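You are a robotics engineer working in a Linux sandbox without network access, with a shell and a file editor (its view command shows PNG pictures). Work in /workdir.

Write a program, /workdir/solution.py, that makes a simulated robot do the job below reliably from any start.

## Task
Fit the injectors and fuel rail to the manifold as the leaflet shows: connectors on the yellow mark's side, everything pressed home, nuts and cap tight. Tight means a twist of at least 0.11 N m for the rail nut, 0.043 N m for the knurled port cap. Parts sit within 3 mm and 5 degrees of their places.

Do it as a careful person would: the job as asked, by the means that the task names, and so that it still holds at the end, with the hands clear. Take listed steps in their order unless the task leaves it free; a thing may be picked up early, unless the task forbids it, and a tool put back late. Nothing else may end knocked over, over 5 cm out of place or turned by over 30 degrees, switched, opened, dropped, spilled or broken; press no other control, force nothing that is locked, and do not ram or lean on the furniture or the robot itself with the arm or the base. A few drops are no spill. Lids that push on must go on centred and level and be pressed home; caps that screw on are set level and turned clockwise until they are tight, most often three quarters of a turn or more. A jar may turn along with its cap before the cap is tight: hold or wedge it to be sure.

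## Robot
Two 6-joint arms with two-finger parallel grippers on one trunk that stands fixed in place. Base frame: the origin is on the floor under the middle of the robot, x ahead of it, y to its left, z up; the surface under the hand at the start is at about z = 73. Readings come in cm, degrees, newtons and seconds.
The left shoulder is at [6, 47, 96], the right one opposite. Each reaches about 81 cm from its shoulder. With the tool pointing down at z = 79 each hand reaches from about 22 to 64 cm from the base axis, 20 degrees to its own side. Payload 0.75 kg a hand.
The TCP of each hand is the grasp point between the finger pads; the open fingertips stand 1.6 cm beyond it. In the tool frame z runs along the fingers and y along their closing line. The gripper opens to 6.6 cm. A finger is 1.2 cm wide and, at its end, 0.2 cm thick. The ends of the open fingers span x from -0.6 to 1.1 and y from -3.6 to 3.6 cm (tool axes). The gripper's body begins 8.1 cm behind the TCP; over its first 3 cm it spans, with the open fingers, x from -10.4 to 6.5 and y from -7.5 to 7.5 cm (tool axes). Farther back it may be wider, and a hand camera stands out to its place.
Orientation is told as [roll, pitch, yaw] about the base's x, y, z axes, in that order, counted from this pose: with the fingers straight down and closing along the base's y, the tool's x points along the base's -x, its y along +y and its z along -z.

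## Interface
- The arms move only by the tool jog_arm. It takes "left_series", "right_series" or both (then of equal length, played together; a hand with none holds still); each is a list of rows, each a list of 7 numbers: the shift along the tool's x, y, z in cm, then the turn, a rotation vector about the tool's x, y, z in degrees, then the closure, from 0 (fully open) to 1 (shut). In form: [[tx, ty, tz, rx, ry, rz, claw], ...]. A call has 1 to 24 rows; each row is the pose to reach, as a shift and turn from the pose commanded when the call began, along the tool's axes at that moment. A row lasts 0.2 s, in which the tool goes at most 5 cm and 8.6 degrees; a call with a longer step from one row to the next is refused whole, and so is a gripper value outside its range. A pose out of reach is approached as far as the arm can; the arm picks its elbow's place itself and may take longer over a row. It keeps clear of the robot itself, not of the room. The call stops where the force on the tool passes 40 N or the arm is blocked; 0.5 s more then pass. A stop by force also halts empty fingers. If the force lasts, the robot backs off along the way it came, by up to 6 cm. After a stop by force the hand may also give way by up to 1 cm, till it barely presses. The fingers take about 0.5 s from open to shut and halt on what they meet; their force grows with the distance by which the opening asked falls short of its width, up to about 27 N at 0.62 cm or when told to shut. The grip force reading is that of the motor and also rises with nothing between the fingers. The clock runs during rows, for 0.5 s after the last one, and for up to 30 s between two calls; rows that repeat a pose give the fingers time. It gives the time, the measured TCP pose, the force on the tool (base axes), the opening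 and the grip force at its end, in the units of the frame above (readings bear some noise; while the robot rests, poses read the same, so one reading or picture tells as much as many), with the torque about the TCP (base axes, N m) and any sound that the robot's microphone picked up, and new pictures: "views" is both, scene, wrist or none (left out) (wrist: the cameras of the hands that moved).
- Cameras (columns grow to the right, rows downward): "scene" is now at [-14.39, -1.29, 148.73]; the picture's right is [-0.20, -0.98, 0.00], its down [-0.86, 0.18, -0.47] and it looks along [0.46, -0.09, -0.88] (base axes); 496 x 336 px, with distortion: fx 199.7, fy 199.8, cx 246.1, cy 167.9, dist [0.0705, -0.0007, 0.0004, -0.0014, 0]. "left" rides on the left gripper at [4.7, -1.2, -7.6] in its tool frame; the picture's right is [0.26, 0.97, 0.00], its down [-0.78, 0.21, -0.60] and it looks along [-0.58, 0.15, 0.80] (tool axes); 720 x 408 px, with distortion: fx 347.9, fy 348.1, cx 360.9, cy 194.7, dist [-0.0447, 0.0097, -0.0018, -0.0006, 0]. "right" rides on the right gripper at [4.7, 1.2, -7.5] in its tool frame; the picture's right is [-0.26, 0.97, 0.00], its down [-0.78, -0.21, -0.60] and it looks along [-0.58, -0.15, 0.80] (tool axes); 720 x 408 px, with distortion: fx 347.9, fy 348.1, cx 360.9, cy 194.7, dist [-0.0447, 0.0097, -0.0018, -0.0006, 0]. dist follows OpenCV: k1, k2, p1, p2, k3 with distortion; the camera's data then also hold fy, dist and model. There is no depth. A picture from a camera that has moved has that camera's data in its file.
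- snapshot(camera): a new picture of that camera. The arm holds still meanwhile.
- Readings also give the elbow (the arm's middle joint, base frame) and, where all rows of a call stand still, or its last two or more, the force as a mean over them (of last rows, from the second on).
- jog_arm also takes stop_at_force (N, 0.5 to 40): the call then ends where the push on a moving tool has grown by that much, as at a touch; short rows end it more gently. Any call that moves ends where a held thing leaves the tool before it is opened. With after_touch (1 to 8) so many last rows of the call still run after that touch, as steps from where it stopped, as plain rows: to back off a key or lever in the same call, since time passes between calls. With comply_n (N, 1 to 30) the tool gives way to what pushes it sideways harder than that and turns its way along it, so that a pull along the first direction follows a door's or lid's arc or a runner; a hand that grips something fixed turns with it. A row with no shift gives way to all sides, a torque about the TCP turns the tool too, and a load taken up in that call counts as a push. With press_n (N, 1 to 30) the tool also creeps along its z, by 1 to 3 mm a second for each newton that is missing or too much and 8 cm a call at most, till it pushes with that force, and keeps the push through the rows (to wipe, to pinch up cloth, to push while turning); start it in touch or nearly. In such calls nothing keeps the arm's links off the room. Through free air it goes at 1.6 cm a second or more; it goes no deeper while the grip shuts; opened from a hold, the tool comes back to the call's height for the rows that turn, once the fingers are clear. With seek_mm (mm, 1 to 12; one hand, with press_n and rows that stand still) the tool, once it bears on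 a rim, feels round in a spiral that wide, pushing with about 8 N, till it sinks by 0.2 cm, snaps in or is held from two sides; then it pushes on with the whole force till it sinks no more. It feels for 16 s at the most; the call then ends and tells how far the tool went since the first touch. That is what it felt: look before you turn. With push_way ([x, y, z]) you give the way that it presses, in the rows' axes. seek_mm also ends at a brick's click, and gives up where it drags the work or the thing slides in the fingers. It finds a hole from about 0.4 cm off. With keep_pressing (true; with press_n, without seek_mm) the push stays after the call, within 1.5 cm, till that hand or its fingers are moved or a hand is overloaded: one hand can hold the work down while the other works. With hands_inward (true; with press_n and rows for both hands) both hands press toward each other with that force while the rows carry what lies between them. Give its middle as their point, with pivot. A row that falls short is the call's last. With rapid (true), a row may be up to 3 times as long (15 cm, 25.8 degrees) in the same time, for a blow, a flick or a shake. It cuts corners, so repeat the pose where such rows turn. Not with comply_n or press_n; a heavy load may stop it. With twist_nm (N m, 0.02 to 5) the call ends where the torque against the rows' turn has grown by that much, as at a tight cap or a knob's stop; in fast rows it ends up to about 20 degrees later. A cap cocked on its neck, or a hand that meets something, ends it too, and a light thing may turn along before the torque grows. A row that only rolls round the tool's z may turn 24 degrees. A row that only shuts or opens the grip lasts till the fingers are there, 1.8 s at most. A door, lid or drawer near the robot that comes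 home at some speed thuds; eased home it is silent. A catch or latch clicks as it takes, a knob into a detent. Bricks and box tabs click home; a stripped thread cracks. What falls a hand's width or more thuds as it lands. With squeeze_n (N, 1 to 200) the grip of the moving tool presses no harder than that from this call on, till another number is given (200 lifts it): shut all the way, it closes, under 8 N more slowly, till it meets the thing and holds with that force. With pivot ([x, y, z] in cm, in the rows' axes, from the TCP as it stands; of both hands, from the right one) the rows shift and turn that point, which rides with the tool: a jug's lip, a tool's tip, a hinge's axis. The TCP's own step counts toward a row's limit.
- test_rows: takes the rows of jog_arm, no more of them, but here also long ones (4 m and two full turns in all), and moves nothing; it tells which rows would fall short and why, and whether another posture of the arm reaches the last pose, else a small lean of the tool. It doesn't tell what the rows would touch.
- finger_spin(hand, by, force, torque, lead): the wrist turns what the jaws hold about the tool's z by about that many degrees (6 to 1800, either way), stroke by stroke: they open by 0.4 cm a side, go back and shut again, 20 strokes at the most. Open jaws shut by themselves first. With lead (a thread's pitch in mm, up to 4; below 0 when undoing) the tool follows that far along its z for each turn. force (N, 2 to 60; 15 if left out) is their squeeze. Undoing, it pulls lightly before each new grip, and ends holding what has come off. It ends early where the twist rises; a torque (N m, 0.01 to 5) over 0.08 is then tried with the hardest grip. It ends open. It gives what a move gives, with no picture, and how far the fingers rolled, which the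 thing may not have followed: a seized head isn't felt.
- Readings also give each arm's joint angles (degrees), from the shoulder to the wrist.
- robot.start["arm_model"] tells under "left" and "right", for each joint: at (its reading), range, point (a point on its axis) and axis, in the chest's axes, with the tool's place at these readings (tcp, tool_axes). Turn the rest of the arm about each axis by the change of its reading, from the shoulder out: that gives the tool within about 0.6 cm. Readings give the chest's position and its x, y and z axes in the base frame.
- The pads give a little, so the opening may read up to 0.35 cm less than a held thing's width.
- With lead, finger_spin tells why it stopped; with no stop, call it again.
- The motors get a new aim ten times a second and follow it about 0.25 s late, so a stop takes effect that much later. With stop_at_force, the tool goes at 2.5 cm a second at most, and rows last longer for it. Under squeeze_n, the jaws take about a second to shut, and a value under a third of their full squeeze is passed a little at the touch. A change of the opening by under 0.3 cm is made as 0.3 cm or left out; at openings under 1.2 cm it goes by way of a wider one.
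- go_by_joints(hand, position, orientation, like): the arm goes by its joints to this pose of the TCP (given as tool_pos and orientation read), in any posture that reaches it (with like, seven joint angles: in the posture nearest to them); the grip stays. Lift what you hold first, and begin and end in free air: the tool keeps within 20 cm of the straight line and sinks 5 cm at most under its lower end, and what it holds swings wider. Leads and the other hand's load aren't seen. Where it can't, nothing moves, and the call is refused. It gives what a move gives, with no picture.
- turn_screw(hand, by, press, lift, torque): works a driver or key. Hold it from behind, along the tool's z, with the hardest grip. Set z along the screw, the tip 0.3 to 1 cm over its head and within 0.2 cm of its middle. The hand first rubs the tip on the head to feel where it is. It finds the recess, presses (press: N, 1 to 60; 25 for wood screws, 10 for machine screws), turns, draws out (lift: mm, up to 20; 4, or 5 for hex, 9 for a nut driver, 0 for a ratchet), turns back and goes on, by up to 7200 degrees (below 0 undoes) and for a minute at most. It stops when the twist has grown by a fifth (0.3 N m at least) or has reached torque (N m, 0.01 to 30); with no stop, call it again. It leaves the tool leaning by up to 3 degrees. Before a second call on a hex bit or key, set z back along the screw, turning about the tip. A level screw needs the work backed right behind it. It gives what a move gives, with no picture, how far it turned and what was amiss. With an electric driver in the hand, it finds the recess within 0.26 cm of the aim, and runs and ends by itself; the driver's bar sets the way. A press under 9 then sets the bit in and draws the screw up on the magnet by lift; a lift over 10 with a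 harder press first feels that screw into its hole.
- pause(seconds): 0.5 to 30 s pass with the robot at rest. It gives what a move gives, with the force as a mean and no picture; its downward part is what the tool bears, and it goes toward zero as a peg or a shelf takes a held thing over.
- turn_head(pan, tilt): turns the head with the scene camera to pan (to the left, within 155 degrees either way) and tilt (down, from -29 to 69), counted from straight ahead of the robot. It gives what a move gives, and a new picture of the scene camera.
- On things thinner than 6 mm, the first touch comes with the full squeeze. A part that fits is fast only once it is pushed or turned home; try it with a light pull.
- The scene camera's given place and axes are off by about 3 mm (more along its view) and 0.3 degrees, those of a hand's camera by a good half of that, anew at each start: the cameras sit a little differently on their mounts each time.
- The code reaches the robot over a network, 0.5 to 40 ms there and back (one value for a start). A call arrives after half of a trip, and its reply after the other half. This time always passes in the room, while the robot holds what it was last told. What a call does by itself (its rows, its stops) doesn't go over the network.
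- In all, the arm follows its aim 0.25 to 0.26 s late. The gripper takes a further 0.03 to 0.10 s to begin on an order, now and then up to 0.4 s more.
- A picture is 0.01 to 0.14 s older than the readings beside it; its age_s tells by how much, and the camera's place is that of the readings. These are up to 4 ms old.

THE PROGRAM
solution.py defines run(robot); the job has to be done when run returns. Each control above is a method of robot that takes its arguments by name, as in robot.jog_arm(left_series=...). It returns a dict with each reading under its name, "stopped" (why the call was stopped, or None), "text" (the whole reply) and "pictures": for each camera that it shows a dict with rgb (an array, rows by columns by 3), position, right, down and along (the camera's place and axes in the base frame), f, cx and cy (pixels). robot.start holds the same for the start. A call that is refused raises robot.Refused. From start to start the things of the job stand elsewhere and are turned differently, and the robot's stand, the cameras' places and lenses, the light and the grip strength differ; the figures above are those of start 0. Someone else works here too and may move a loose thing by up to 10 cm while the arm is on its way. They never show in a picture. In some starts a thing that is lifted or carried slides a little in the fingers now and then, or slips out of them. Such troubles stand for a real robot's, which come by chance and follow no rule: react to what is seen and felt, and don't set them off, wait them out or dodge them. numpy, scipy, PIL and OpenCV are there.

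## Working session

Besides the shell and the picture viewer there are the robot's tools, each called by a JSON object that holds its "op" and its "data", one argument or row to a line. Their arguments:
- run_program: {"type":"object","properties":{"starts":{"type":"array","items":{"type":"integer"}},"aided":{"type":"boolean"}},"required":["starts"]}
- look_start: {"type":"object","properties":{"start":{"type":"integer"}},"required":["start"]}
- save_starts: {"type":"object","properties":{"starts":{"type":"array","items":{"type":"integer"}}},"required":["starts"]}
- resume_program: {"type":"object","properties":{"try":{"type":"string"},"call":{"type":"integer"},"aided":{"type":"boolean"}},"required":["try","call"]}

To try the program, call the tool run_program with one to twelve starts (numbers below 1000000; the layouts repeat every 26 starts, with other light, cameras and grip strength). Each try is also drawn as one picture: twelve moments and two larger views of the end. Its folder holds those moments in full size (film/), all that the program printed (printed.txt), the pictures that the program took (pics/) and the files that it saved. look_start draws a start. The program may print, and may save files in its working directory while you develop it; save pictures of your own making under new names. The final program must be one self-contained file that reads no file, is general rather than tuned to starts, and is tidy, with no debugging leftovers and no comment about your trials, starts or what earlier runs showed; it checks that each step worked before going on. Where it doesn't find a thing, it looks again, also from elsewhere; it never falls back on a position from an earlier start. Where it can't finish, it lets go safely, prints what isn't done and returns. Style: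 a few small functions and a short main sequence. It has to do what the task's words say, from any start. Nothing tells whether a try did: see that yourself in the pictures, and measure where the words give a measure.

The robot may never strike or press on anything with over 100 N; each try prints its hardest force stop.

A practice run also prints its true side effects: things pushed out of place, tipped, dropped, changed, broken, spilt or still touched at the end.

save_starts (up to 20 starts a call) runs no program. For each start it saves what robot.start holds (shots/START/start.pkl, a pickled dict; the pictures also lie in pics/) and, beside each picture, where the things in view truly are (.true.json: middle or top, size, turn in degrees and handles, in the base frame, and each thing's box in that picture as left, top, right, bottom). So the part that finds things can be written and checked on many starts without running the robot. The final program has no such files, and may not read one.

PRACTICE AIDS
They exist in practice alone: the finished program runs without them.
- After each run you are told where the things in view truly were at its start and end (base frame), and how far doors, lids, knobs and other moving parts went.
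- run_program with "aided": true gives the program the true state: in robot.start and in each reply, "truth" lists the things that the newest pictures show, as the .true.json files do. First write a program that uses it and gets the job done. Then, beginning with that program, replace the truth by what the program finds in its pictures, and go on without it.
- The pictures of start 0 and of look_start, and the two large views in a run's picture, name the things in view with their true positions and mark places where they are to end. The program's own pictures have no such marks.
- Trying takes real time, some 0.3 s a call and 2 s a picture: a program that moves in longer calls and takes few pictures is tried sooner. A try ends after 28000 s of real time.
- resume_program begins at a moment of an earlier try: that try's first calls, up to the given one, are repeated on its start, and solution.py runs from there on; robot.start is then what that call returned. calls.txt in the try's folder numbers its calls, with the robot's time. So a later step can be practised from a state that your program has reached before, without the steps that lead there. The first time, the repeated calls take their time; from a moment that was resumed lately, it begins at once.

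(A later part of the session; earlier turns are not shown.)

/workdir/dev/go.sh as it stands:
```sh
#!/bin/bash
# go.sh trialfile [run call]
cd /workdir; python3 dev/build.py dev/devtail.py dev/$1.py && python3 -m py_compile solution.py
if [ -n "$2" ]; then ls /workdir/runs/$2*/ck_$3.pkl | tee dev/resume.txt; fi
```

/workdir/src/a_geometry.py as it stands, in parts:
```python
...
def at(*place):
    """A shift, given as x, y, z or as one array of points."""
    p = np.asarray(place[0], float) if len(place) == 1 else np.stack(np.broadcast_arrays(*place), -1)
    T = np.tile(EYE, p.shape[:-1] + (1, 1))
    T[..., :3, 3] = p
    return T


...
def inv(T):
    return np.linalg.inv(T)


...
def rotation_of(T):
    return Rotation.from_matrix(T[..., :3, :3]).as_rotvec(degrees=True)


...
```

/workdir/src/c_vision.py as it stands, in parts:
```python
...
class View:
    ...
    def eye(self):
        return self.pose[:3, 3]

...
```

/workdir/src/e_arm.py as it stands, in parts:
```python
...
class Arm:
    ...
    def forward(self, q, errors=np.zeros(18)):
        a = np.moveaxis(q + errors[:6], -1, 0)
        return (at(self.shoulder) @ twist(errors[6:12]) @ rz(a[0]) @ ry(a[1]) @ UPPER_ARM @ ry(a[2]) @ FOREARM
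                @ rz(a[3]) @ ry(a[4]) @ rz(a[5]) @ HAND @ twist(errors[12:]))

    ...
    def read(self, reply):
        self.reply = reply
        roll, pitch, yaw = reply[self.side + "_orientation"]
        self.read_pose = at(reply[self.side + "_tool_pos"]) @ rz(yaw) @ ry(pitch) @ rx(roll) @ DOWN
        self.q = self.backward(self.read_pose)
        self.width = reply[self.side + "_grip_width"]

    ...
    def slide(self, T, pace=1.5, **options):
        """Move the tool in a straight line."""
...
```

```bash
cd /workdir; cat src/f_bench.py src/g_plan.py dev/devtail.py dev/x1.py dev/build.py
```

```text
# ---------------------------------------------------------------- getting to know the bench

class Bench:
    """The robot, its arms and all that it knows to be on the table."""

    def __init__(self, robot):
        self.robot, self.things = robot, [base_plate()]
        self.arms = [Arm(robot, side, self.things) for side in ("left", "right")]
        self.busy = None

    def all(self, kind):
        return [thing for thing in self.things if thing.kind is kind]

    @property
    def manifold(self):
        return self.all(MANIFOLD)[0]

    def use(self, arm):
        """Only one arm is over the table at a time."""
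        if self.busy not in (None, arm):
            self.busy.park()
        self.busy = arm
        return arm

    def overview(self):
        """Find the big things with the head's camera."""
        for arm in self.arms:
            arm.park()
        for pan, tilt in ((0, 50), (-12, 44), (12, 56)):
            views = [View(self.robot.turn_head(pan=pan, tilt=tilt)["pictures"]["scene"])]
            T, match = find_manifold(views)
            if match > 0.56:
                self.things.append(Thing(MANIFOLD, T, True))
                L, score = find_leaflet(views, self.manifold)
                note("overview", T[:3, 3], match, L[:3, 3], yaw_of(L), score)
                self.things.append(Thing(LEAFLET, L, True))
                return views
        raise Trouble("the manifold was not found")

    def calibrate(self, arm):
        """Look at the manifold in many postures, to learn where the hand truly is."""
        self.use(arm)
        targets = carry(self.manifold.pose, grid((2,), (0, 6 * arm.sign), (4,)).T)
        poses = np.concatenate([arm.viewpoints(target, 30, 6) for target in targets])
        q = arm.joints(poses) * (1, 1, 1, 1.5, 1.5, 0.7)
        novelty, views = 1000 - apart(q, np.median(q, 0)), []
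        while len(arm.sightings) < 9:
            if len(views) > 16:
                raise Trouble(f"the {arm.side} camera does not make out the manifold")
            k = novelty.argmax()
            novelty = np.minimum(novelty, apart(q, q[k]))
            arm.travel(poses[k], WIDE)
            views.append(arm.snap())
            if len(views) == 1:
                arm.fit_mount([arm.snap()])
            match = arm.sight(views[-1], self.manifold)
            LOGGED.append(round(float(match), 2))
        note(arm.side, LOGGED, arm.errors[:12]); LOGGED.clear()
        return views

    def scan(self, arm, views):
        """Add pictures until this arm's half of the table has been seen twice over."""
        self.use(arm)
        cells = grid(np.arange(23, 78, 3), np.arange(0, 62, 3) * arm.sign, (TABLE + 1,)).T
        cells = cells[(apart(cells[:, :2], arm.shoulder[:2]) < 78) & (clearance(self.things, cells[:, None], np.zeros(1)) > 0.5)]
        poses = np.concatenate([arm.viewpoints(cell, 34) for cell in cells[::9]])
        probe = arm.snap()

        def shown(camera):
            probe.pose = camera
            seen = probe.sees(cells) & (apart(cells, probe.eye) < 50) & (unit(probe.eye - cells)[:, 2] > 0.5)
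            return seen

        sights = np.array([shown(T @ arm.mount) for T in poses])
        counts = np.zeros(len(cells))
        for _ in range(12):
            gains = sights @ np.select([counts == 0, counts == 1], [1, 0.4])
            k = gains.argmax()
            if gains[k] < 8:
                break
            arm.travel(poses[k], WIDE)
            views.append(arm.snap())
            counts += shown(views[-1].pose) & ~hidden(cells, views[-1].eye, self.things)
            sights[apart(poses[:, :3, 3], poses[k, :3, 3]) < 6] = False

    def survey(self):
        self.overview()
        views = []
        for arm in self.arms:
            own = self.calibrate(arm)
            for view in own:
                view.pose = arm.forward(view.q, arm.errors) @ arm.mount
            self.scan(arm, own)
            views += own
        for kind in LOOSE:
            found = find(kind, views, self.things)
            note("find", kind.name, len(self.all(kind)), np.sort([f[1] for f in found])[::-1][:6])

    def others(self, thing):
        return [other for other in self.things if other is not thing]

    def look(self, point, distance, skip=None, count=2):
        """Close pictures of a point from different sides, by the arm that is nearest to it."""
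        for arm in sorted(self.arms, key=lambda a: apart(a.shoulder, point) - 12 * (a is self.busy)):
            poses = arm.viewpoints(point, distance)
            eyes = carry(poses, arm.mount[:3, 3])
            clear = np.array([not hidden(point[None], eye, self.others(skip), 0.4)[0] for eye in eyes], bool)
            if clear.sum() > 5:
                break
        self.use(arm)
        rays, views = unit(eyes - point), []
        cost = 100 * (1 - rays[:, 2]) + 200 * ~clear
        for _ in range(count):
            k = (cost + 0.3 * np.abs(arm.joints(poses) - arm.q).max(1)).argmin()
            arm.travel(poses[k], WIDE)
            views.append(arm.snap())
            cost += 300 * np.maximum(0.6 - apart(rays, rays[k]), 0)
        return views

    def inspect(self, thing):
        kind = thing.kind
        views = self.look(thing.middle, 14 + 0.5 * kind.size, thing)
        thing.pose, score = locate(kind, views, carry(thing.pose, kind.patch[0]), self.others(thing))
        note("inspect", kind.name, score, thing.pose[:3, 3], tilt_of(thing.pose))

    def take(self, thing, move):
        arm, kind = self.use(move.arm), thing.kind
        thing.pose = move.source
        arm.travel(thing.pose @ move.grip @ at(0, 0, -5), move.opening)
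        views = []
        for back in (1.5, 0.6):
            views.append(arm.snap())
            T, match = fit_edges(views, kind.shape, thing.pose, (1, 0.15), blockers=self.others(thing))
            note("hover", match, T[:3, 3] - thing.pose[:3, 3], rotation_of(T @ inv(thing.pose)))
            thing.pose = T
            arm.slide(thing.pose @ move.grip @ at(0, 0, -back))
        arm.settle(thing.pose @ move.grip @ at(0, 0, -0.6))
        arm.slide(thing.pose @ move.grip)
        note("at", (inv(thing.pose @ move.grip) @ arm.pose)[:3, 3])
        arm.fingers(0, kind.squeeze)
        note("shut", arm.width, arm.reply[arm.side + "_grip_force"], (inv(thing.pose @ move.grip) @ arm.pose)[:3, 3])
        arm.held, arm.grip = thing, inv(thing.pose) @ arm.pose
        arm.slide(at(0, 0, 3) @ arm.pose)

    def sense(self, arm, place):
        """From one picture: how the thing sits in the fingers, and where the manifold is from here."""
        view, thing = arm.snap(), arm.held
        view.pose = arm.mount
        T, match = fit_edges([view], thing.shape, inv(arm.grip), (0.7, 2, 0.7, 0.1, 0.1, 0.1), np.array([PAD_X, 0, 1.3]))
        note("in hand", match, (T - inv(arm.grip))[:3, 3], rotation_of(T @ arm.grip))
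        arm.grip, thing.pose, view.pose = inv(T), arm.pose @ T, arm.pose @ arm.mount
        M, match = fit_edges([view], MANIFOLD.shape, self.manifold.pose, (0.3, 0.15), place, self.others(self.manifold))
        shift = M @ inv(self.manifold.pose)
        note("manifold", match, carry(shift, place) - place, rotation_of(shift))
        return shift


# ---------------------------------------------------------------- choosing arm and grip

SPINS = rz(np.arange(0, 360, 15))
SLACK = 1.0     # how much wider than a thing the fingers open


def stopovers(thing, things):
    """Free places where the thing could be put down on the table."""
    kind, n = thing.kind, 1500
    poses = at(RANDOM.uniform((25, -45, 0), (58, 45, 0), (n, 3)) * RANDOM.choice([(1, 1, 1), (1, 0.3, 1)], n)) \
        @ rz(RANDOM.uniform(0, 360, n)) @ kind.resting[RANDOM.integers(len(kind.rests), size=n)]
    if kind in (INJECTOR, REGULATOR):
        poses = poses[tilt_of(poses) > 45]
    points = carry(poses, kind.shape.skin[0][:60])
    others = [t for t in things if t is not thing]
    free = clearance(others, points * (1, 1, 0) + (TABLE + 1.5) * UP, np.zeros(60), floor=-99) > 2.4
    return poses[free & (points[..., 0].min(1) > 24)][:60 if kind.is_round else 150]


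@dataclass
class Move:
    arm: Arm
    opening: float
    source: np.ndarray      # the thing's pose now; a round thing may count as turned about its axis
    grip: np.ndarray
    target: np.ndarray
    is_last: bool


def plan(arms, thing, goals):
    """The next move that brings the thing to one of the goal poses, by way of the table if need be."""
    kind, holds = thing.kind, [*thing.kind.holds, *thing.kind.spare_holds]
    grips = np.concatenate([hold.grips for hold in holds])
    which = np.concatenate([[k] * len(hold.grips) for k, hold in enumerate(holds)])
    spins = SPINS if kind.is_round else EYE[None]

    def efforts(poses, skip=()):
        """For each row of poses, each arm and each grip: the least effort, and the pose that has it."""
        costs = np.stack([np.concatenate([arm.effort(poses[:, :, None] @ hold.grips, hold.width + SLACK, skip)
                                          for hold in holds], 2) for arm in arms], 2)
        return costs.min(1), costs.argmin(1)

    here, there = (thing.pose @ spins)[None], goals[None]
    (take, take_as), (put, put_as) = efforts(here), efforts(there, [thing])
    pads = carry(grips, (PAD_X, 0, 1.2))
    fuss = 0.1 * pads[:, 1] ** 2 * (kind is RAIL)
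    askew = 2.5 + grips[:, 2, 2] - 1.5 * unit(carry(grips, arms[0].mount[:3, 3]) - pads)[:, 2]
    put = np.where(which < len(kind.holds), put + fuss + askew, np.inf)
    if (take + put).min() > 3:
        stops = stopovers(thing, arms[0].things)[:, None] @ spins[::2]
        costs, costs_as = efforts(stops, [thing])
        costs, onward = costs + fuss, put[0]
        for _ in range(3):
            values = 3 + (costs + onward).min((1, 2))[:, None, None]
            onward = np.minimum(put[0], (costs + values).min(0))
        put, put_as, there = np.r_[put, costs + values], np.r_[put_as, costs_as], [*there, *stops]
    total = take + put
    k, a, g = np.unravel_index(total.argmin(), total.shape)
    if np.isinf(total.min()):
        raise Trouble(f"there is no way to get hold of the {kind.name}")
    note("plan", kind.name, arms[a].side, "direct" if k == 0 else "relay", "cost", take[0, a, g], put[k, a, g], "pitch", 180 - tilt_of(grips[g]), "top", bool(grips[g][2, 0] > 0), "hold", which[g])
    return Move(arms[a], holds[which[g]].width + SLACK, here[0, take_as[0, a, g]], grips[g],
                there[k][put_as[k, a, g]], k == 0)


import pickle, time, traceback, os, json
np.set_printoptions(precision=2, suppress=True, linewidth=200)
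LOG, LOGGED, AIMS, CALLS, CROPS, KEEP = [], [], [], [0], [], []
def note(*a):
    if a[0] is None: return AIMS.append((CALLS[0],) + a[1:])
    a = [round(float(x), 2) if isinstance(x, (float, np.floating)) else x for x in a]
    NOTES.write(' '.join(map(str, [f"[{CALLS[0]}]", *a])) + '\n'); NOTES.flush()
NOTES = open('notes.txt', 'w')
class Spy:
    def __init__(s, robot): s._r = robot; s.start = robot.start; s.Refused = robot.Refused
    def __getattr__(s, name):
        f = getattr(s._r, name)
        def call(**kw):
            rep = f(**kw); CALLS[0] += 1
            extra = [l for l in rep['text'].split('\n') if not l.startswith(('left_', 'right_', 'chest', 'head', 'clock', 'truth', 'taken')) and 'joints allow' not in l]
            LOG.append((CALLS[0], name, kw, {k: v for k, v in rep.items() if k not in ('pictures', 'text')}, extra))
            if extra or rep.get('stopped'): note('   !', name, rep.get('stopped'), ' | '.join(extra)[:400])
            if 'truth' in rep: TRUTH[:] = rep['truth']
            return rep
        return call
TRUTH = []
def tell(name, near=None):
    for t in TRUTH:
        if name in t['name'] and (near is None or apart(t['centre'], near) < 4): note('   truth', t['name'], t['centre'], t['foot_top_z'], 'tilt', t['tilt'], 'yaw', t['yaw'])
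def packviews(views):
    return [{k: v for k, v in w.__dict__.items() if k not in ('smooth', 'colours')} for w in views]
def crop(v, P, cm, items, label, size=200):
    u = v.project(np.array(P, float)[None])[0]; scale = size / 2 / (cm * v.focus[0] / apart(P, v.eye))
    M = np.array([[scale, 0, size / 2 - scale * u[0]], [0, scale, size / 2 - scale * u[1]]])
    im = cv2.warpAffine(v.rgb, M, (size, size), flags=cv2.INTER_CUBIC)
    for shape, T, blockers in items:
        for p in v.outline(shape, T, blockers)[1]:
            cv2.circle(im, tuple((16 * (M @ np.r_[p, 1])).astype(int)), 8, (255, 0, 255), -1, cv2.LINE_AA, 4)
    cv2.putText(im, f'{CALLS[0]} {label}', (2, 11), 0, 0.4, (255, 255, 0), 1, cv2.LINE_AA)
    return im
_fit_edges, SHOW = fit_edges, [False]
def fit_edges(views, shape, T, doubt, pivot=None, blockers=(), **kw):
    T0 = T; T, m = _fit_edges(views, shape, T, doubt, pivot, blockers, **kw)
    if SHOW[0]:
        size = apart(*shape.bounds); big = size > 12
        P = pivot if big and pivot is not None else carry(T, shape.middle)
        CROPS.append(crop(views[-1], P, (6 if pivot is not None else 18) if big else 0.6 * size + 0.4, [(shape, T, blockers)], f'{m:.2f}'))
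    return T, m
_snap = Arm.snap
def snap(self):
    v = _snap(self)
    if SHOW[0]:
        d = packviews([v])[0]; d.update(call=CALLS[0], tool=self.pose, mount=self.mount, width=self.width, side=self.side, grip=self.grip, held=self.held and self.held.kind.name,
                                        things=[(t.kind.name, t.pose, t.fitted) for t in self.things])
        d['rgb'] = cv2.imencode('.png', d['rgb'])[1]; d['free'] = cv2.imencode('.png', d['free'])[1]; KEEP.append(d)
    return v
Arm.snap = snap
KINDS = {k.name: k for k in LOOSE + (MANIFOLD, LEAFLET, base_plate().kind)}
def checkpoint(b, label, **extra):
    st = dict(call=CALLS[0], things=[dict(t.__dict__, kind=t.kind.name) for t in b.things], busy=b.busy and b.busy.side, extra=extra,
              arms=[dict({k: v for k, v in a.__dict__.items() if k not in ('robot', 'things', 'held', 'reply')}, held=a.held and b.things.index(a.held)) for a in b.arms])
    pickle.dump(st, open(f'ck_{CALLS[0]}.pkl', 'wb')); note('CHECKPOINT', label)
def restore(robot):
    st = pickle.load(open(open('/workdir/dev/resume.txt').read().strip(), 'rb')); CALLS[0] = st['call']
    b = Bench.__new__(Bench); b.robot = robot; b.things = []
    for d in st['things']:
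        t = Thing(KINDS[d['kind']], d['pose']); t.__dict__.update(d, kind=t.kind); b.things.append(t)
    b.arms = []
    for d in st['arms']:
        a = Arm.__new__(Arm); a.__dict__.update(d); a.robot, a.things = robot, b.things
        a.held = d['held'] and b.things[d['held']]; a.reply = robot.start; b.arms.append(a)
    b.busy = next((a for a in b.arms if a.side == st['busy']), None)
    return b, st['extra']
def finish():
    for k in range(0, len(CROPS), 45):
        ims = CROPS[k:k + 45]; ims += [0 * ims[0]] * (-len(ims) % 9)
        cv2.imwrite(f'fits{k // 45}.jpg', np.vstack([np.hstack(ims[i:i + 9]) for i in range(0, len(ims), 9)])[..., ::-1], [1, 90])
    pickle.dump(dict(log=LOG, aims=AIMS, views=KEEP), open('out.pkl', 'wb'))
    note('cpu', time.process_time())
def run(robot):
    robot = Spy(robot)
    try:
        if robot.start['clock'] > 0:
            b, extra = restore(robot)
        else:
            b, extra = Bench(robot), {}; b.survey(); checkpoint(b, 'surveyed')
        SHOW[0] = True
        trial(b, **extra)
    except Exception:
        note(traceback.format_exc()[-1500:])
    finish()


def trial(b):
    seal = min(b.all(SEAL), key=lambda t: apart(t.middle[:2], (36, 26)))
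    b.inspect(seal)
    goal = b.manifold.pose @ PORTS[3] @ at(0, 0, 3.7)
    move = plan(b.arms, seal, goal @ SPINS)
    b.take(seal, move)
    arm = move.arm
    arm.travel(at(0, 0, 3) @ move.target @ arm.grip)
    for up in (1.2, 1.2):
        shift = b.sense(arm, goal[:3, 3])
        arm.slide(at(0, 0, up) @ shift @ move.target @ arm.grip)
        arm.settle(at(0, 0, up) @ shift @ move.target @ arm.grip)
    checkpoint(b, 'seal over port', target=shift @ move.target)
import glob,sys
src=''.join(open(f).read() for f in sorted(glob.glob('/workdir/src/[a-y]_*.py')))
for f in sys.argv[1:]: src+=open(f).read()
open('/workdir/solution.py','w').write(src)
```

```bash
cd /workdir; cat dev/lib.py dev/t28.py dev/t29.py; ls runs/010_start0 runs/010_start0/* | head -60
```

```text
import glob,pickle,json,sys,time
sys.path.insert(0,'/workdir/v');from mont import mont
for _f in sorted(glob.glob('/workdir/src/[a-z]_*.py')): exec(compile(open(_f).read(),_f,'exec'))
np.set_printoptions(precision=2,suppress=True,linewidth=170)
def draw(view,items,scale=2):
    im=cv2.resize(view.rgb,None,fx=scale,fy=scale,interpolation=cv2.INTER_CUBIC)
    for shape,T in items:
        _,uv,n=view.outline(shape,T)
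        for p,q in zip(uv,n):
            t=q[::-1]*[1,-1]*0.5
            cv2.line(im,tuple((((p-t)+.5)*scale*16-8).astype(int)),tuple((((p+t)+.5)*scale*16-8).astype(int)),(255,0,255) ,1,cv2.LINE_AA,4)
    return im
def crop(v,P,cm=4,size=240,items=()):
    P=np.array(P,float);u=v.project(P[None])[0];half=cm*v.focus[0]/apart(P,v.eye);scale=size/2/half
    M=np.array([[scale,0,size/2-scale*u[0]],[0,scale,size/2-scale*u[1]]])
    im=cv2.warpAffine(v.rgb,M,(size,size),flags=cv2.INTER_CUBIC)
    for shape,T in items:
        _,uv,n=v.outline(shape,T)
        for p in uv:
            cv2.circle(im,tuple((16*(M@np.r_[p,1])).astype(int)),8,(255,0,255),-1,cv2.LINE_AA,4)
    return im
def oldviews():
    out=[]
    for d in pickle.load(open('/workdir/dev/views3.pkl','rb')):
        if d['width']<6.4: continue
        v=View.__new__(View);v.rgb=d['rgb'];v.free=d['free'];v.pose=d['T'];v.dist=d['dist'];K=d['K'];v.focus=np.array([K[0,0],K[1,1]]);v.centre=K[:2,2].copy();v.run=d['run'];v.i=d['i'];out.append(v)
    return out
def note(*a): print(*[round(float(x),2) if isinstance(x,(float,np.floating)) else x for x in a])
def unpack(ds):
    out=[]
    for d in ds:
        v=View.__new__(View);v.__dict__.update(d);out.append(v)
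    return out
NAMES={'tested injector':'injector','orange injector seal':'seal','rail spacer':'spacer','rail nut':'nut','red fuel rail':'rail','pressure regulator':'regulator','drilled board':'board','knurled port cap':'cap','leaflet':'leaflet'}
def truth(s):
    out=[]
    for f in glob.glob(f'/workdir/shots/{s%26}/pics/*.true.json'):
        j=json.load(open(f))
        for t in (j if isinstance(j,list) else j['things']):
            if not any(o[0]==NAMES[t['name']] and apart(o[1],t['centre'])<0.1 for o in out): out.append((NAMES[t['name']],np.array(t['centre']),t.get('tilt',0)))
    return out
def bbc(t):
    c=carry(t.pose,t.shape.corners);return (c.min(0)+c.max(0))/2
def loadrun(d):
    o=pickle.load(open(f'/workdir/runs/{d}/out.pkl','rb'))
    K={k.name:k for k in LOOSE+(MANIFOLD,LEAFLET)}
    things=[base_plate()]+[Thing(K[n],T,True) for n,T in o['things'][1:]]
    return o,unpack(o['left']['views'])+unpack(o['right']['views']),things
def fakearms(o,things):
    arms=[]
    for side in('left','right'):
        A=Arm.__new__(Arm);A.side=side;A.sign=1 if side=='left' else -1;A.shoulder=np.array([6,47*A.sign,96.]);A.things=things
        A.errors=o[side]['errors'];A.mount=o[side]['mount'];A.held=None;A.opening=WIDE;arms.append(A)
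    return arms
exec(open('/workdir/dev/lib.py').read())
o=pickle.load(open(f'runs/{sys.argv[1]}/out.pkl','rb'));log={l[0]:l for l in o['log']};a,b=int(sys.argv[2]),int(sys.argv[3])
for c,side,aim,q,before in o['aims']:
    if a<=c<=b: r=log[c][3];print(c,len(log[c][2][side+'_series']),'dq',q-before,'aim-q',aim-q,'F',np.array(r[side+'_contact_force']),np.array(r[side+'_tool_pos']),r[side+'_grip_width'])
exec(open('/workdir/dev/lib.py').read())
def series(d,side):
    o=pickle.load(open(f'runs/{d}/out.pkl','rb'));s=int(d.split('start')[1])
    A=Arm.__new__(Arm);A.side=side;A.shoulder=np.array([6,47*(1 if side=='left' else -1),96.])
    A.read(pickle.load(open(f'shots/{s}/start.pkl','rb')));C=A.read_pose.copy();out=[]
    for c,name,kw,r,ex in o['log']:
        if name!='jog_arm' or side+'_series' not in kw: continue
        rows=np.array(kw[side+'_series']);P=C@at(rows[:,:3])@turn(rows[:,3:6]);prev=A.backward(C);C=P[-1];q0=A.q;A.read(r)
        aims=np.r_[[prev],A.backward(P)]
        T=A.forward(A.q);D=A.forward(A.q+0.01*np.eye(6))
        J=np.c_[(D[:,:3,3]-T[:3,3])/100/np.radians(.01),rotation_of(D@inv(T))/.01]
        tau=J@np.r_[r[side+'_contact_force'],r[side+'_wrist_torque']]
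        out.append(dict(c=c,aim=aims[-1],last=aims[-1]-aims[-2],q=A.q,dq=A.q-q0,tau=tau,n=len(rows),ja=np.array(r[side+'_joint angles'])))
    return out
if __name__=='__main__':
    S=series('010_start0','left')
    for s in S[-34:]: print(s['c'],s['n'],'dq',s['dq'],'e',s['aim']-s['q'],'tau',s['tau'])
    e=np.array([s['aim']-s['q'] for s in S]);t=np.array([s['tau'] for s in S])
    for j in range(6):
        p=np.polyfit(e[:,j],t[:,j],1);print(j,p,np.std(t[:,j]-np.polyval(p,e[:,j]))/abs(p[0]),np.std(t[:,j]))
runs/010_start0/calls.txt
runs/010_start0/ck_104.pkl
runs/010_start0/ck_146.pkl
runs/010_start0/film.png
runs/010_start0/fits0.jpg
runs/010_start0/notes.txt
runs/010_start0/out.pkl
runs/010_start0/printed.txt
runs/010_start0/solution.py

runs/010_start0:
calls.txt
ck_104.pkl
ck_146.pkl
film
film.png
fits0.jpg
notes.txt
out.pkl
pics
printed.txt
solution.py

runs/010_start0/film:
00_0s.png
01_17s.png
02_43s.png
03_60s.png
04_82s.png
05_103s.png
06_124s.png
07_153s.png
08_182s.png
09_203s.png
10_268s.png
11_315s.png

runs/010_start0/pics:
000_left.json
000_left.png
000_right.json
000_right.png
000_scene.json
000_scene.png
004_scene.json
004_scene.png
006_left.json
006_left.png
007_left.json
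007_left.png
011_left.json
011_left.png
017_left.json
017_left.png
020_left.json
020_left.png
024_left.json
024_left.png
028_left.json
028_left.png
```

```bash
cd /workdir; python3 dev/t29.py; cat runs/010_start0/notes.txt | tail -30
```

```text
108 9 dq [ -2.65  14.85 -24.64   9.02  25.55 -61.87] e [ 0.08  0.51 -0.32  0.48  0.17 -0.49] tau [-0.21  0.61  3.35  0.3   1.94 -0.03]
110 17 dq [-13.53  -9.8   18.15  29.79 -20.01  78.94] e [ 0.   -1.18  0.78  0.87 -0.47 -0.09] tau [-0.53  0.83 -3.41 -0.1  -2.39 -0.07]
111 16 dq [-11.88  -9.31  16.67  27.15 -17.87  68.09] e [ 0.04 -0.79  0.41 -0.04 -0.25  0.69] tau [-0.91  0.97 -3.05  0.13 -1.85 -0.13]
113 3 dq [ 1.92  5.96 -1.06  5.12 -4.16 -4.06] e [ 0.28  0.48 -0.19  0.23 -0.45  0.11] tau [ 0.67 -0.34  2.29 -0.41  1.47 -0.13]
115 1 dq [ 0.74  1.21  0.07  1.4  -1.54 -1.27] e [ 0.04  0.61  0.5   0.97 -0.28 -0.59] tau [-0.21 -1.81 -1.66  0.12 -0.06 -0.14]
116 1 dq [ 0.03  0.07  0.01  0.68 -0.45 -0.4 ] e [-0.27  0.12  0.05  0.36  0.15 -0.27] tau [ 0.01 -0.46 -0.51 -0.03  0.08 -0.11]
117 1 dq [-0.07  0.02 -0.03 -0.43  0.22  0.4 ] e [-0.21 -0.76  0.03  0.4   0.37 -0.42] tau [-0.26  1.83 -0.69 -0.05 -1.1  -0.03]
118 1 dq [ 0.02 -0.07  0.05  0.06 -0.08 -0.03] e [-0.22 -0.81  0.18  0.51  0.49 -0.68] tau [-0.39  1.99 -1.04  0.04 -1.36  0.01]
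119 1 dq [-0.06  0.01 -0.01  0.06  0.41 -0.2 ] e [-0.16 -0.13 -0.12  0.32  0.08 -0.48] tau [ 0.31  1.45  1.75 -0.19  0.24  0.06]
120 1 dq [-0.05  0.03 -0.08 -0.13  0.12 -0.1 ] e [-0.12 -0.32 -0.01  0.42 -0.43 -0.39] tau [ 0.15  1.82  1.77 -0.19  0.49  0.07]
121 1 dq [ 0.05 -0.07  0.12 -0.08 -0.58  0.18] e [-0.17 -0.66  0.37  0.7   0.15 -0.4 ] tau [-0.46  1.5  -2.33  0.14 -1.42 -0.13]
122 1 dq [ 0.22  0.97 -0.09  2.06 -0.47 -1.62] e [ 0.21  0.68 -0.48 -0.17  0.02  0.08] tau [ 0.3  -0.78  1.97 -0.37  1.32 -0.09]
123 4 dq [ 0.09  0.12 -0.37 -0.41  0.05  0.17] e [ 0.11  0.57 -0.11  0.24 -0.03 -0.09] tau [ 0.56  0.13  2.7  -0.36  1.35  0.01]
124 2 dq [ 0.02 -5.04 -0.02 -5.88  3.82  6.91] e [ 0.07 -0.94  0.65  0.37 -0.02 -0.34] tau [-0.81  1.63 -1.67  0.15 -1.7   0.07]
125 21 dq [  5.     6.83 -25.17 -34.19   8.73 -97.16] e [ 0.22  0.54 -0.45 -0.06 -0.02 -0.01] tau [0.01 0.54 3.59 0.01 1.93 0.12]
126 21 dq [  4.56  13.52 -23.55 -31.7    7.86 -88.6 ] e [ 0.2   0.27  0.07  0.03 -0.22 -0.04] tau [-1.15 -0.19  1.81  0.02  1.48  0.03]
128 2 dq [ 0.6   1.63  0.74 -2.03 -2.3   2.45] e [ 0.05  0.1   1.03 -0.13 -1.05  0.46] tau [-0.04 -2.37 -1.35 -0.11  0.03  0.1 ]
129 1 dq [-0.1  -0.01  0.68 -0.19 -1.23  0.34] e [-0.1  -1.39  0.5   0.02 -0.03  0.21] tau [ 0.93  1.28 -2.81  0.03 -2.63  0.06]
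130 1 dq [ 0.03  0.02 -0.48 -0.11  0.92  0.04] e [-0.1  -1.42  0.16  0.4  -0.46 -0.01] tau [ 0.14  3.16  1.97  0.27  0.13 -0.07]
131 1 dq [-0.04 -0.1   0.59 -0.05 -0.7   0.24] e [-0.08 -1.31  0.39  0.45 -0.21 -0.29] tau [ 0.86  0.04 -4.34 -0.28 -3.01  0.06]
132 1 dq [ 0.01  0.01 -0.14  0.21  0.35 -0.27] e [-0.05 -1.32 -0.33  0.24 -0.13 -0.18] tau [ 0.42  3.26  1.37  0.3  -0.25 -0.03]
133 1 dq [-0.    0.02 -0.41  0.11  0.16 -0.11] e [-0.07 -1.34  0.08  0.01 -0.58 -0.08] tau [-0.06  3.57  2.04  0.26  0.09 -0.05]
134 1 dq [-0.02 -0.03  0.33 -0.18 -0.16  0.02] e [-0.05 -1.31  0.57  0.04 -0.62  0.08] tau [ 1.06  0.34 -3.84 -0.11 -2.78  0.07]
135 1 dq [-0.1  -0.05 -0.1   0.52 -0.15 -0.4 ] e [ 0.08 -1.27 -0.12 -0.19 -0.42  0.46] tau [ 0.38  3.16  1.52  0.22  0.04 -0.08]
136 1 dq [ 0.03  0.05 -0.12 -0.63  0.19  0.43] e [ 0.2  -1.31  0.23  0.04 -0.28  0.25] tau [ 0.31  2.56 -0.31  0.27 -1.29  0.08]
138 1 dq [ 0.02  0.01  0.67 -0.73 -0.83  1.02] e [ 0.43 -1.55  0.76 -0.55 -0.54  0.63] tau [ 1.05  1.   -3.83 -0.09 -2.95  0.09]
139 1 dq [ 0.18 -0.05  0.17 -0.77 -0.13  0.74] e [ 0.24 -1.5   0.63  0.08 -0.2  -0.  ] tau [ 1.01  0.72 -3.74 -0.07 -3.01  0.11]
140 1 dq [ 0.04 -0.    0.01  0.27  0.02 -0.51] e [ 0.23 -1.5  -0.13  0.17 -0.09  0.2 ] tau [-0.08  3.74  1.64  0.24 -0.26 -0.03]
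141 1 dq [0. 0. 0. 0. 0. 0.] e [ 0.22 -1.5  -0.15  0.15 -0.09  0.45] tau [-0.23  4.32  1.86  0.25 -0.3  -0.04]
142 1 dq [0. 0. 0. 0. 0. 0.] e [ 0.22 -1.5  -0.15  0.15 -0.09  0.45] tau [ 0.22  3.95  1.59  0.26 -0.41 -0.07]
143 1 dq [0. 0. 0. 0. 0. 0.] e [ 0.22 -1.5  -0.15  0.15 -0.09  0.45] tau [ 0.13  4.19  1.79  0.28 -0.33 -0.09]
144 1 dq [ 0.   -0.01 -0.    0.    0.01 -0.01] e [ 0.22 -1.49 -0.15  0.15 -0.1   0.45] tau [-0.1   3.86  1.65  0.22 -0.3  -0.05]
145 1 dq [-0.02  0.05 -0.2   0.06  0.12 -0.11] e [ 0.24 -1.55  0.04  0.07 -0.22  0.57] tau [ 0.34  3.71  1.59  0.26 -0.35 -0.09]
146 1 dq [ 0.05 -0.24  0.55 -0.13 -0.27  0.41] e [ 0.21 -1.3   0.29  0.06 -0.13  0.15] tau [ 0.29  1.39 -2.03 -0.03 -2.08  0.06]
0 [ 0.46 -0.11] 1.4457959171224013 0.6684463994851718
1 [-1.04  0.31] 1.3138884787158953 1.6028787134342655
2 [-5.05  0.35] 0.3478399107027244 2.7580418061975323
3 [0.08 0.01] 2.6712963417420177 0.2221178732986148
4 [ 0.33 -0.6 ] 6.034793500040619 2.020426610041016
5 [-0.04 -0.01] 2.0060065880463105 0.07480888891640694
[3] overview [46.86 -4.76 73.  ] 0.7 [67.09 -2.83 72.98] -9.22 0.79
[28] left [0.69, 0.64, 0.69, 0.69, 0.68, 0.72, 0.69, 0.72, 0.69] [ 0.24  0.15 -0.02 -0.04 -0.27  1.31  0.07  0.05  0.06  0.12  0.06  0.12]
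[77] right [0.7, 0.65, 0.71, 0.69, 0.65, 0.7, 0.65, 0.72, 0.71] [-0.49  0.01 -0.13  2.62 -0.04  0.94  0.23  0.17 -0.11  0.5  -0.14  0.02]
[104] find rail 1 [0.48 0.37 0.08]
[104] find regulator 1 [0.46 0.08 0.08 0.03]
[104] find board 1 [0.64 0.64 0.11 0.09]
[104] find injector 4 [0.35 0.35 0.34 0.32]
[104] find seal 4 [0.6  0.56 0.55 0.53 0.11 0.1 ]
[104] find spacer 2 [0.7  0.69 0.26 0.23 0.17 0.14]
[104] find nut 2 [0.38 0.34 0.24 0.18 0.15 0.12]
[104] find cap 1 [0.66 0.24 0.11 0.1 ]
[104] CHECKPOINT surveyed
[109] inspect seal 0.66 [36.81 26.   73.04] 0.15
[109] plan seal left direct cost 0.0 1.31 pitch 22.5 top True hold 0
[112] hover 0.81 [-0.02 -0.12  0.1 ] [ 0.12 -0.21 -0.  ]
[114] hover 0.81 [-0.01  0.01  0.06] [-0.14 -0.31 -0.  ]
[121] settle [0.17 0.17 0.11 0.1  0.18 0.16 0.05]
[122] at [ 0.08 -0.06 -0.01]
[123] shut 1.67 4.6 [0.15 0.1  0.01]
[127] in hand 0.74 [-0.    0.07  0.03] [-0.11 -1.09 -0.05]
[127] manifold 0.67 [-0.01  0.07 -0.03] [ 0.2  -0.14 -0.2 ]
[136] settle [0.18 0.42 0.22 0.42 0.42 0.19 0.34 0.25 0.2 ]
[137] in hand 0.73 [-0.04  0.02  0.04] [-0.09 -1.12 -0.04]
[137] manifold 0.66 [-0.01  0.05 -0.04] [ 0.39 -0.15 -0.23]
[146] settle [0.51 0.46 0.47 0.47 0.47 0.47 0.46 0.41 0.49]
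[146] CHECKPOINT seal over port
[146] cpu 35.08
```

View /workdir/runs/010_start0/film.png

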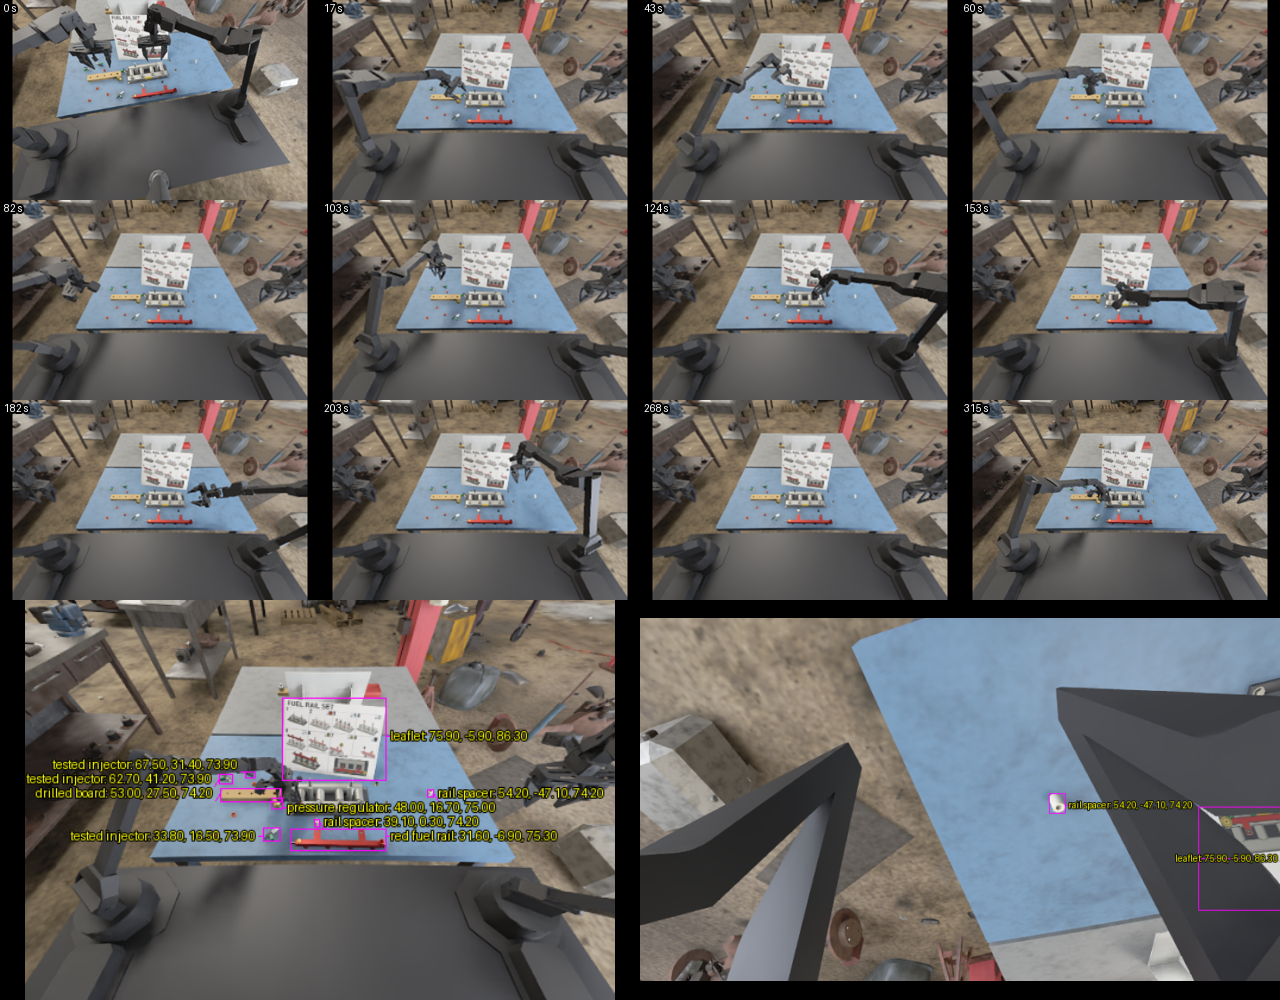

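```bash
cd /workdir; cat > dev/x2.py <<'EOF'


def trial(b, target=None):
    arm = b.arms[0]
    arm.slide(at(0, 0, 4) @ arm.pose)
    base = arm.aim.copy(); data = []
    def raw(aim):
        steps = inv(arm.forward(arm.aim)) @ arm.forward(np.array([aim]))
        rows = np.c_[steps[:, :3, 3], rotation_of(steps), [1.0]]
        arm.read(arm.robot.jog_arm(left_series=rows.tolist())); arm.aim = aim.copy()
        data.append((j, aim.copy(), arm.q.copy(), arm.reply['left_contact_force'], arm.reply['left_wrist_torque'], arm.reply['left_joint angles']))
    for j, step in enumerate((0.1, 0.25, 0.2, 0.15, 0.15, 0.15)):
        for k in [*range(1, 9), *range(7, -10, -1), *range(-8, 1)]:
            raw(base + np.eye(6)[j] * step * k)
    pickle.dump(data, open('id.pkl', 'wb'))
EOF
dev/go.sh x2 010 146
```

```text
/workdir/runs/010_start0/ck_146.pkl
```

{"op": "resume_program", "data": {
  "try": "010_start0",
  "call": 146
}}

```text
start 0: the program ran to its end; ended at 470 s after 205 calls; force stops 0; side effects: w seal is still touched; picture: runs/011_start0/film.png
truly, at the start (base frame, cm): orange injector seal middle [60.0, 28.0, 73.5], turned 131.0 degrees; orange injector seal middle [43.3, 33.1, 73.5], turned -151.0 degrees; orange injector seal middle [33.9, 38.0, 73.5], turned 87.0 degrees; orange injector seal middle [36.5, 25.8, 73.5], turned 62.0 degrees; rail spacer middle [39.1, 0.3, 74.2], turned 111.0 degrees; rail spacer middle [54.2, -47.1, 74.2], turned -170.0 degrees; red fuel rail middle [31.6, -6.9, 75.3], turned -91.0 degrees; tested injector middle [55.3, 13.2, 74.1], turned 17.0 degrees; tested injector middle [33.8, 16.5, 73.9], turned 26.0 degrees; tested injector middle [67.5, 31.4, 73.9], turned 122.0 degrees; tested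 injector middle [62.7, 41.2, 73.9], turned -62.0 degrees; rail nut middle [60.4, -26.1, 73.5], turned -149.0 degrees; rail nut middle [49.3, -28.5, 73.5], turned 35.0 degrees; pressure regulator middle [48.0, 16.7, 75.0], turned 168.0 degrees; knurled port cap middle [39.8, -15.3, 73.8], turned 169.0 degrees; drilled board middle [53.0, 27.5, 74.2], turned -90.0 degrees
truly, at the end (base frame, cm): orange injector seal middle [60.0, 28.0, 73.5], turned 131.0 degrees; orange injector seal middle [43.3, 33.1, 73.5], turned -151.0 degrees; orange injector seal middle [33.9, 38.0, 73.5], turned 87.0 degrees; orange injector seal middle [46.5, 7.0, 83.1], turned -54.0 degrees; rail spacer middle [39.1, 0.3, 74.2], turned 111.0 degrees; rail spacer middle [54.2, -47.1, 74.2], turned -170.0 degrees; red fuel rail middle [31.6, -6.9, 75.3], turned -91.0 degrees; tested injector middle [55.3, 13.2, 74.1], turned 17.0 degrees; tested injector middle [33.8, 16.5, 73.9], turned 26.0 degrees; tested injector middle [67.5, 31.4, 73.9], turned 122.0 degrees; tested injector middle [62.7, 41.2, 73.9], turned -62.0 degrees; pressure regulator middle [48.0, 16.7, 75.0], turned 168.0 degrees; knurled port cap middle [39.8, -15.3, 73.8], turned 169.0 degrees; drilled board middle [53.0, 27.5, 74.2], turned -90.0 degrees; leaflet middle [75.9, -5.9, 86.3], turned -100.0 degrees
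```

```bash
cd /workdir; cat runs/011_start0/notes.txt; python3 -c "import matplotlib; print(matplotlib.__version__)"; cat > dev/t30.py <<'EOF'
exec(open('/workdir/dev/lib.py').read())
D=pickle.load(open('runs/011_start0/id.pkl','rb'))
a0=D[-1][1]
for j in range(6):
    d=[x for x in D if x[0]==j]
    print('joint',j+1)
    print(' aim',' '.join(f'{x[1][j]-a0[j]:5.2f}' for x in d))
    print(' q  ',' '.join(f'{x[2][j]-a0[j]:5.2f}' for x in d))
    print(' others range',np.ptp([x[2] for x in d],axis=0))
print(a0, D[-1][2], D[-1][5])
EOF
python3 dev/t30.py
```

```text
[351] cpu 0.79
joint 1
 aim  0.10  0.20  0.30  0.40  0.50  0.60  0.70  0.80  0.70  0.60  0.50  0.40  0.30  0.20  0.10  0.00 -0.10 -0.20 -0.30 -0.40 -0.50 -0.60 -0.70 -0.80 -0.90 -0.80 -0.70 -0.60 -0.50 -0.40 -0.30 -0.20 -0.10  0.00
 q    0.10  0.10  0.15  0.28  0.31  0.50  0.52  0.64  0.64  0.64  0.64  0.54  0.53  0.31  0.30  0.21  0.16  0.09 -0.04 -0.20 -0.34 -0.34 -0.58 -0.68 -0.68 -0.67 -0.67 -0.66 -0.65 -0.61 -0.51 -0.39 -0.26 -0.16
 others range [1.33 0.35 0.41 0.23 0.57 0.66]
joint 2
 aim  0.25  0.50  0.75  1.00  1.25  1.50  1.75  2.00  1.75  1.50  1.25  1.00  0.75  0.50  0.25  0.00 -0.25 -0.50 -0.75 -1.00 -1.25 -1.50 -1.75 -2.00 -2.25 -2.00 -1.75 -1.50 -1.25 -1.00 -0.75 -0.50 -0.25  0.00
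 q    0.72  0.71  0.74  0.73  0.72  0.71  0.88  1.11  1.17  1.22  1.12  1.19  1.14  1.13  1.16  1.12  0.74  0.52  0.36  0.04 -0.30 -0.44 -0.77 -0.88 -0.98 -1.11 -1.08 -1.10 -1.10 -1.08 -1.05 -1.08 -1.09 -0.94
 others range [0.11 2.33 0.59 0.42 0.85 0.62]
joint 3
 aim  0.20  0.40  0.60  0.80  1.00  1.20  1.40  1.60  1.40  1.20  1.00  0.80  0.60  0.40  0.20  0.00 -0.20 -0.40 -0.60 -0.80 -1.00 -1.20 -1.40 -1.60 -1.80 -1.60 -1.40 -1.20 -1.00 -0.80 -0.60 -0.40 -0.20  0.00
 q    0.05  0.18  0.39  0.47  0.87  1.01  1.54  1.50  1.53  1.54  1.54  0.91  0.88  0.69  0.54  0.17  0.03 -0.15 -0.26 -0.26 -0.39 -0.92 -1.07 -1.07 -1.57 -1.51 -1.17 -0.86 -0.95 -0.39 -0.37 -0.22 -0.11  0.17
 others range [0.09 0.12 3.11 0.36 0.91 0.7 ]
joint 4
 aim  0.15  0.30  0.45  0.60  0.75  0.90  1.05  1.20  1.05  0.90  0.75  0.60  0.45  0.30  0.15  0.00 -0.15 -0.30 -0.45 -0.60 -0.75 -0.90 -1.05 -1.20 -1.35 -1.20 -1.05 -0.90 -0.75 -0.60 -0.45 -0.30 -0.15  0.00
 q    0.04  0.04  0.05  0.05  0.04  1.00  1.00  1.00  1.00  1.00  0.56  0.57  0.57  0.17  0.18  0.16 -0.11 -0.11 -0.33 -0.55 -0.65 -0.66 -0.66 -0.70 -1.38 -1.49 -1.22 -1.22 -1.22 -0.93 -0.51 -0.52 -0.22 -0.22
 others range [0.07 0.09 0.28 2.49 0.36 0.65]
joint 5
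 aim  0.15  0.30  0.45  0.60  0.75  0.90  1.05  1.20  1.05  0.90  0.75  0.60  0.45  0.30  0.15  0.00 -0.15 -0.30 -0.45 -0.60 -0.75 -0.90 -1.05 -1.20 -1.35 -1.20 -1.05 -0.90 -0.75 -0.60 -0.45 -0.30 -0.15  0.00
 q   -0.11  0.09  0.09  0.09  0.67  0.67  0.67  0.80  0.89  0.72  0.82  0.82  0.26  0.26  0.26 -0.18 -0.18 -0.18 -0.34 -0.44 -0.64 -0.64 -0.68 -1.16 -1.07 -1.08 -1.08 -1.24 -1.26 -1.26 -1.12 -0.98 -0.02 -0.10
 others range [0.05 0.11 0.31 0.24 2.15 0.61]
joint 6
 aim  0.15  0.30  0.45  0.60  0.75  0.90  1.05  1.20  1.05  0.90  0.75  0.60  0.45  0.30  0.15  0.00 -0.15 -0.30 -0.45 -0.60 -0.75 -0.90 -1.05 -1.20 -1.35 -1.20 -1.05 -0.90 -0.75 -0.60 -0.45 -0.30 -0.15  0.00
 q    0.06  0.06  0.68  0.68  0.52  0.52  1.07  1.07  1.07  1.07  1.16  0.95  0.95  0.95  0.95  0.31  0.35  0.39 -0.31 -0.35 -0.44 -0.47 -0.47 -1.20 -1.20 -1.20 -1.20 -1.20 -0.85 -0.85 -0.85 -0.21 -0.21 -0.21
 others range [0.04 0.11 0.2  0.4  0.44 2.36]
[ -37.36   39.83   75.45  -25.03   51.65 -114.54] [ -37.39   39.26   75.76  -25.11   51.55 -114.76] [37.4, 39.2, 0.0, 75.9, 25.2, 51.4, 114.7]
Traceback (most recent call last):
  File "<string>", line 1, in <module>
    import matplotlib; print(matplotlib.__version__)
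    ^^^^^^^^^^^^^^^^^
ModuleNotFoundError: No module named 'matplotlib'
```

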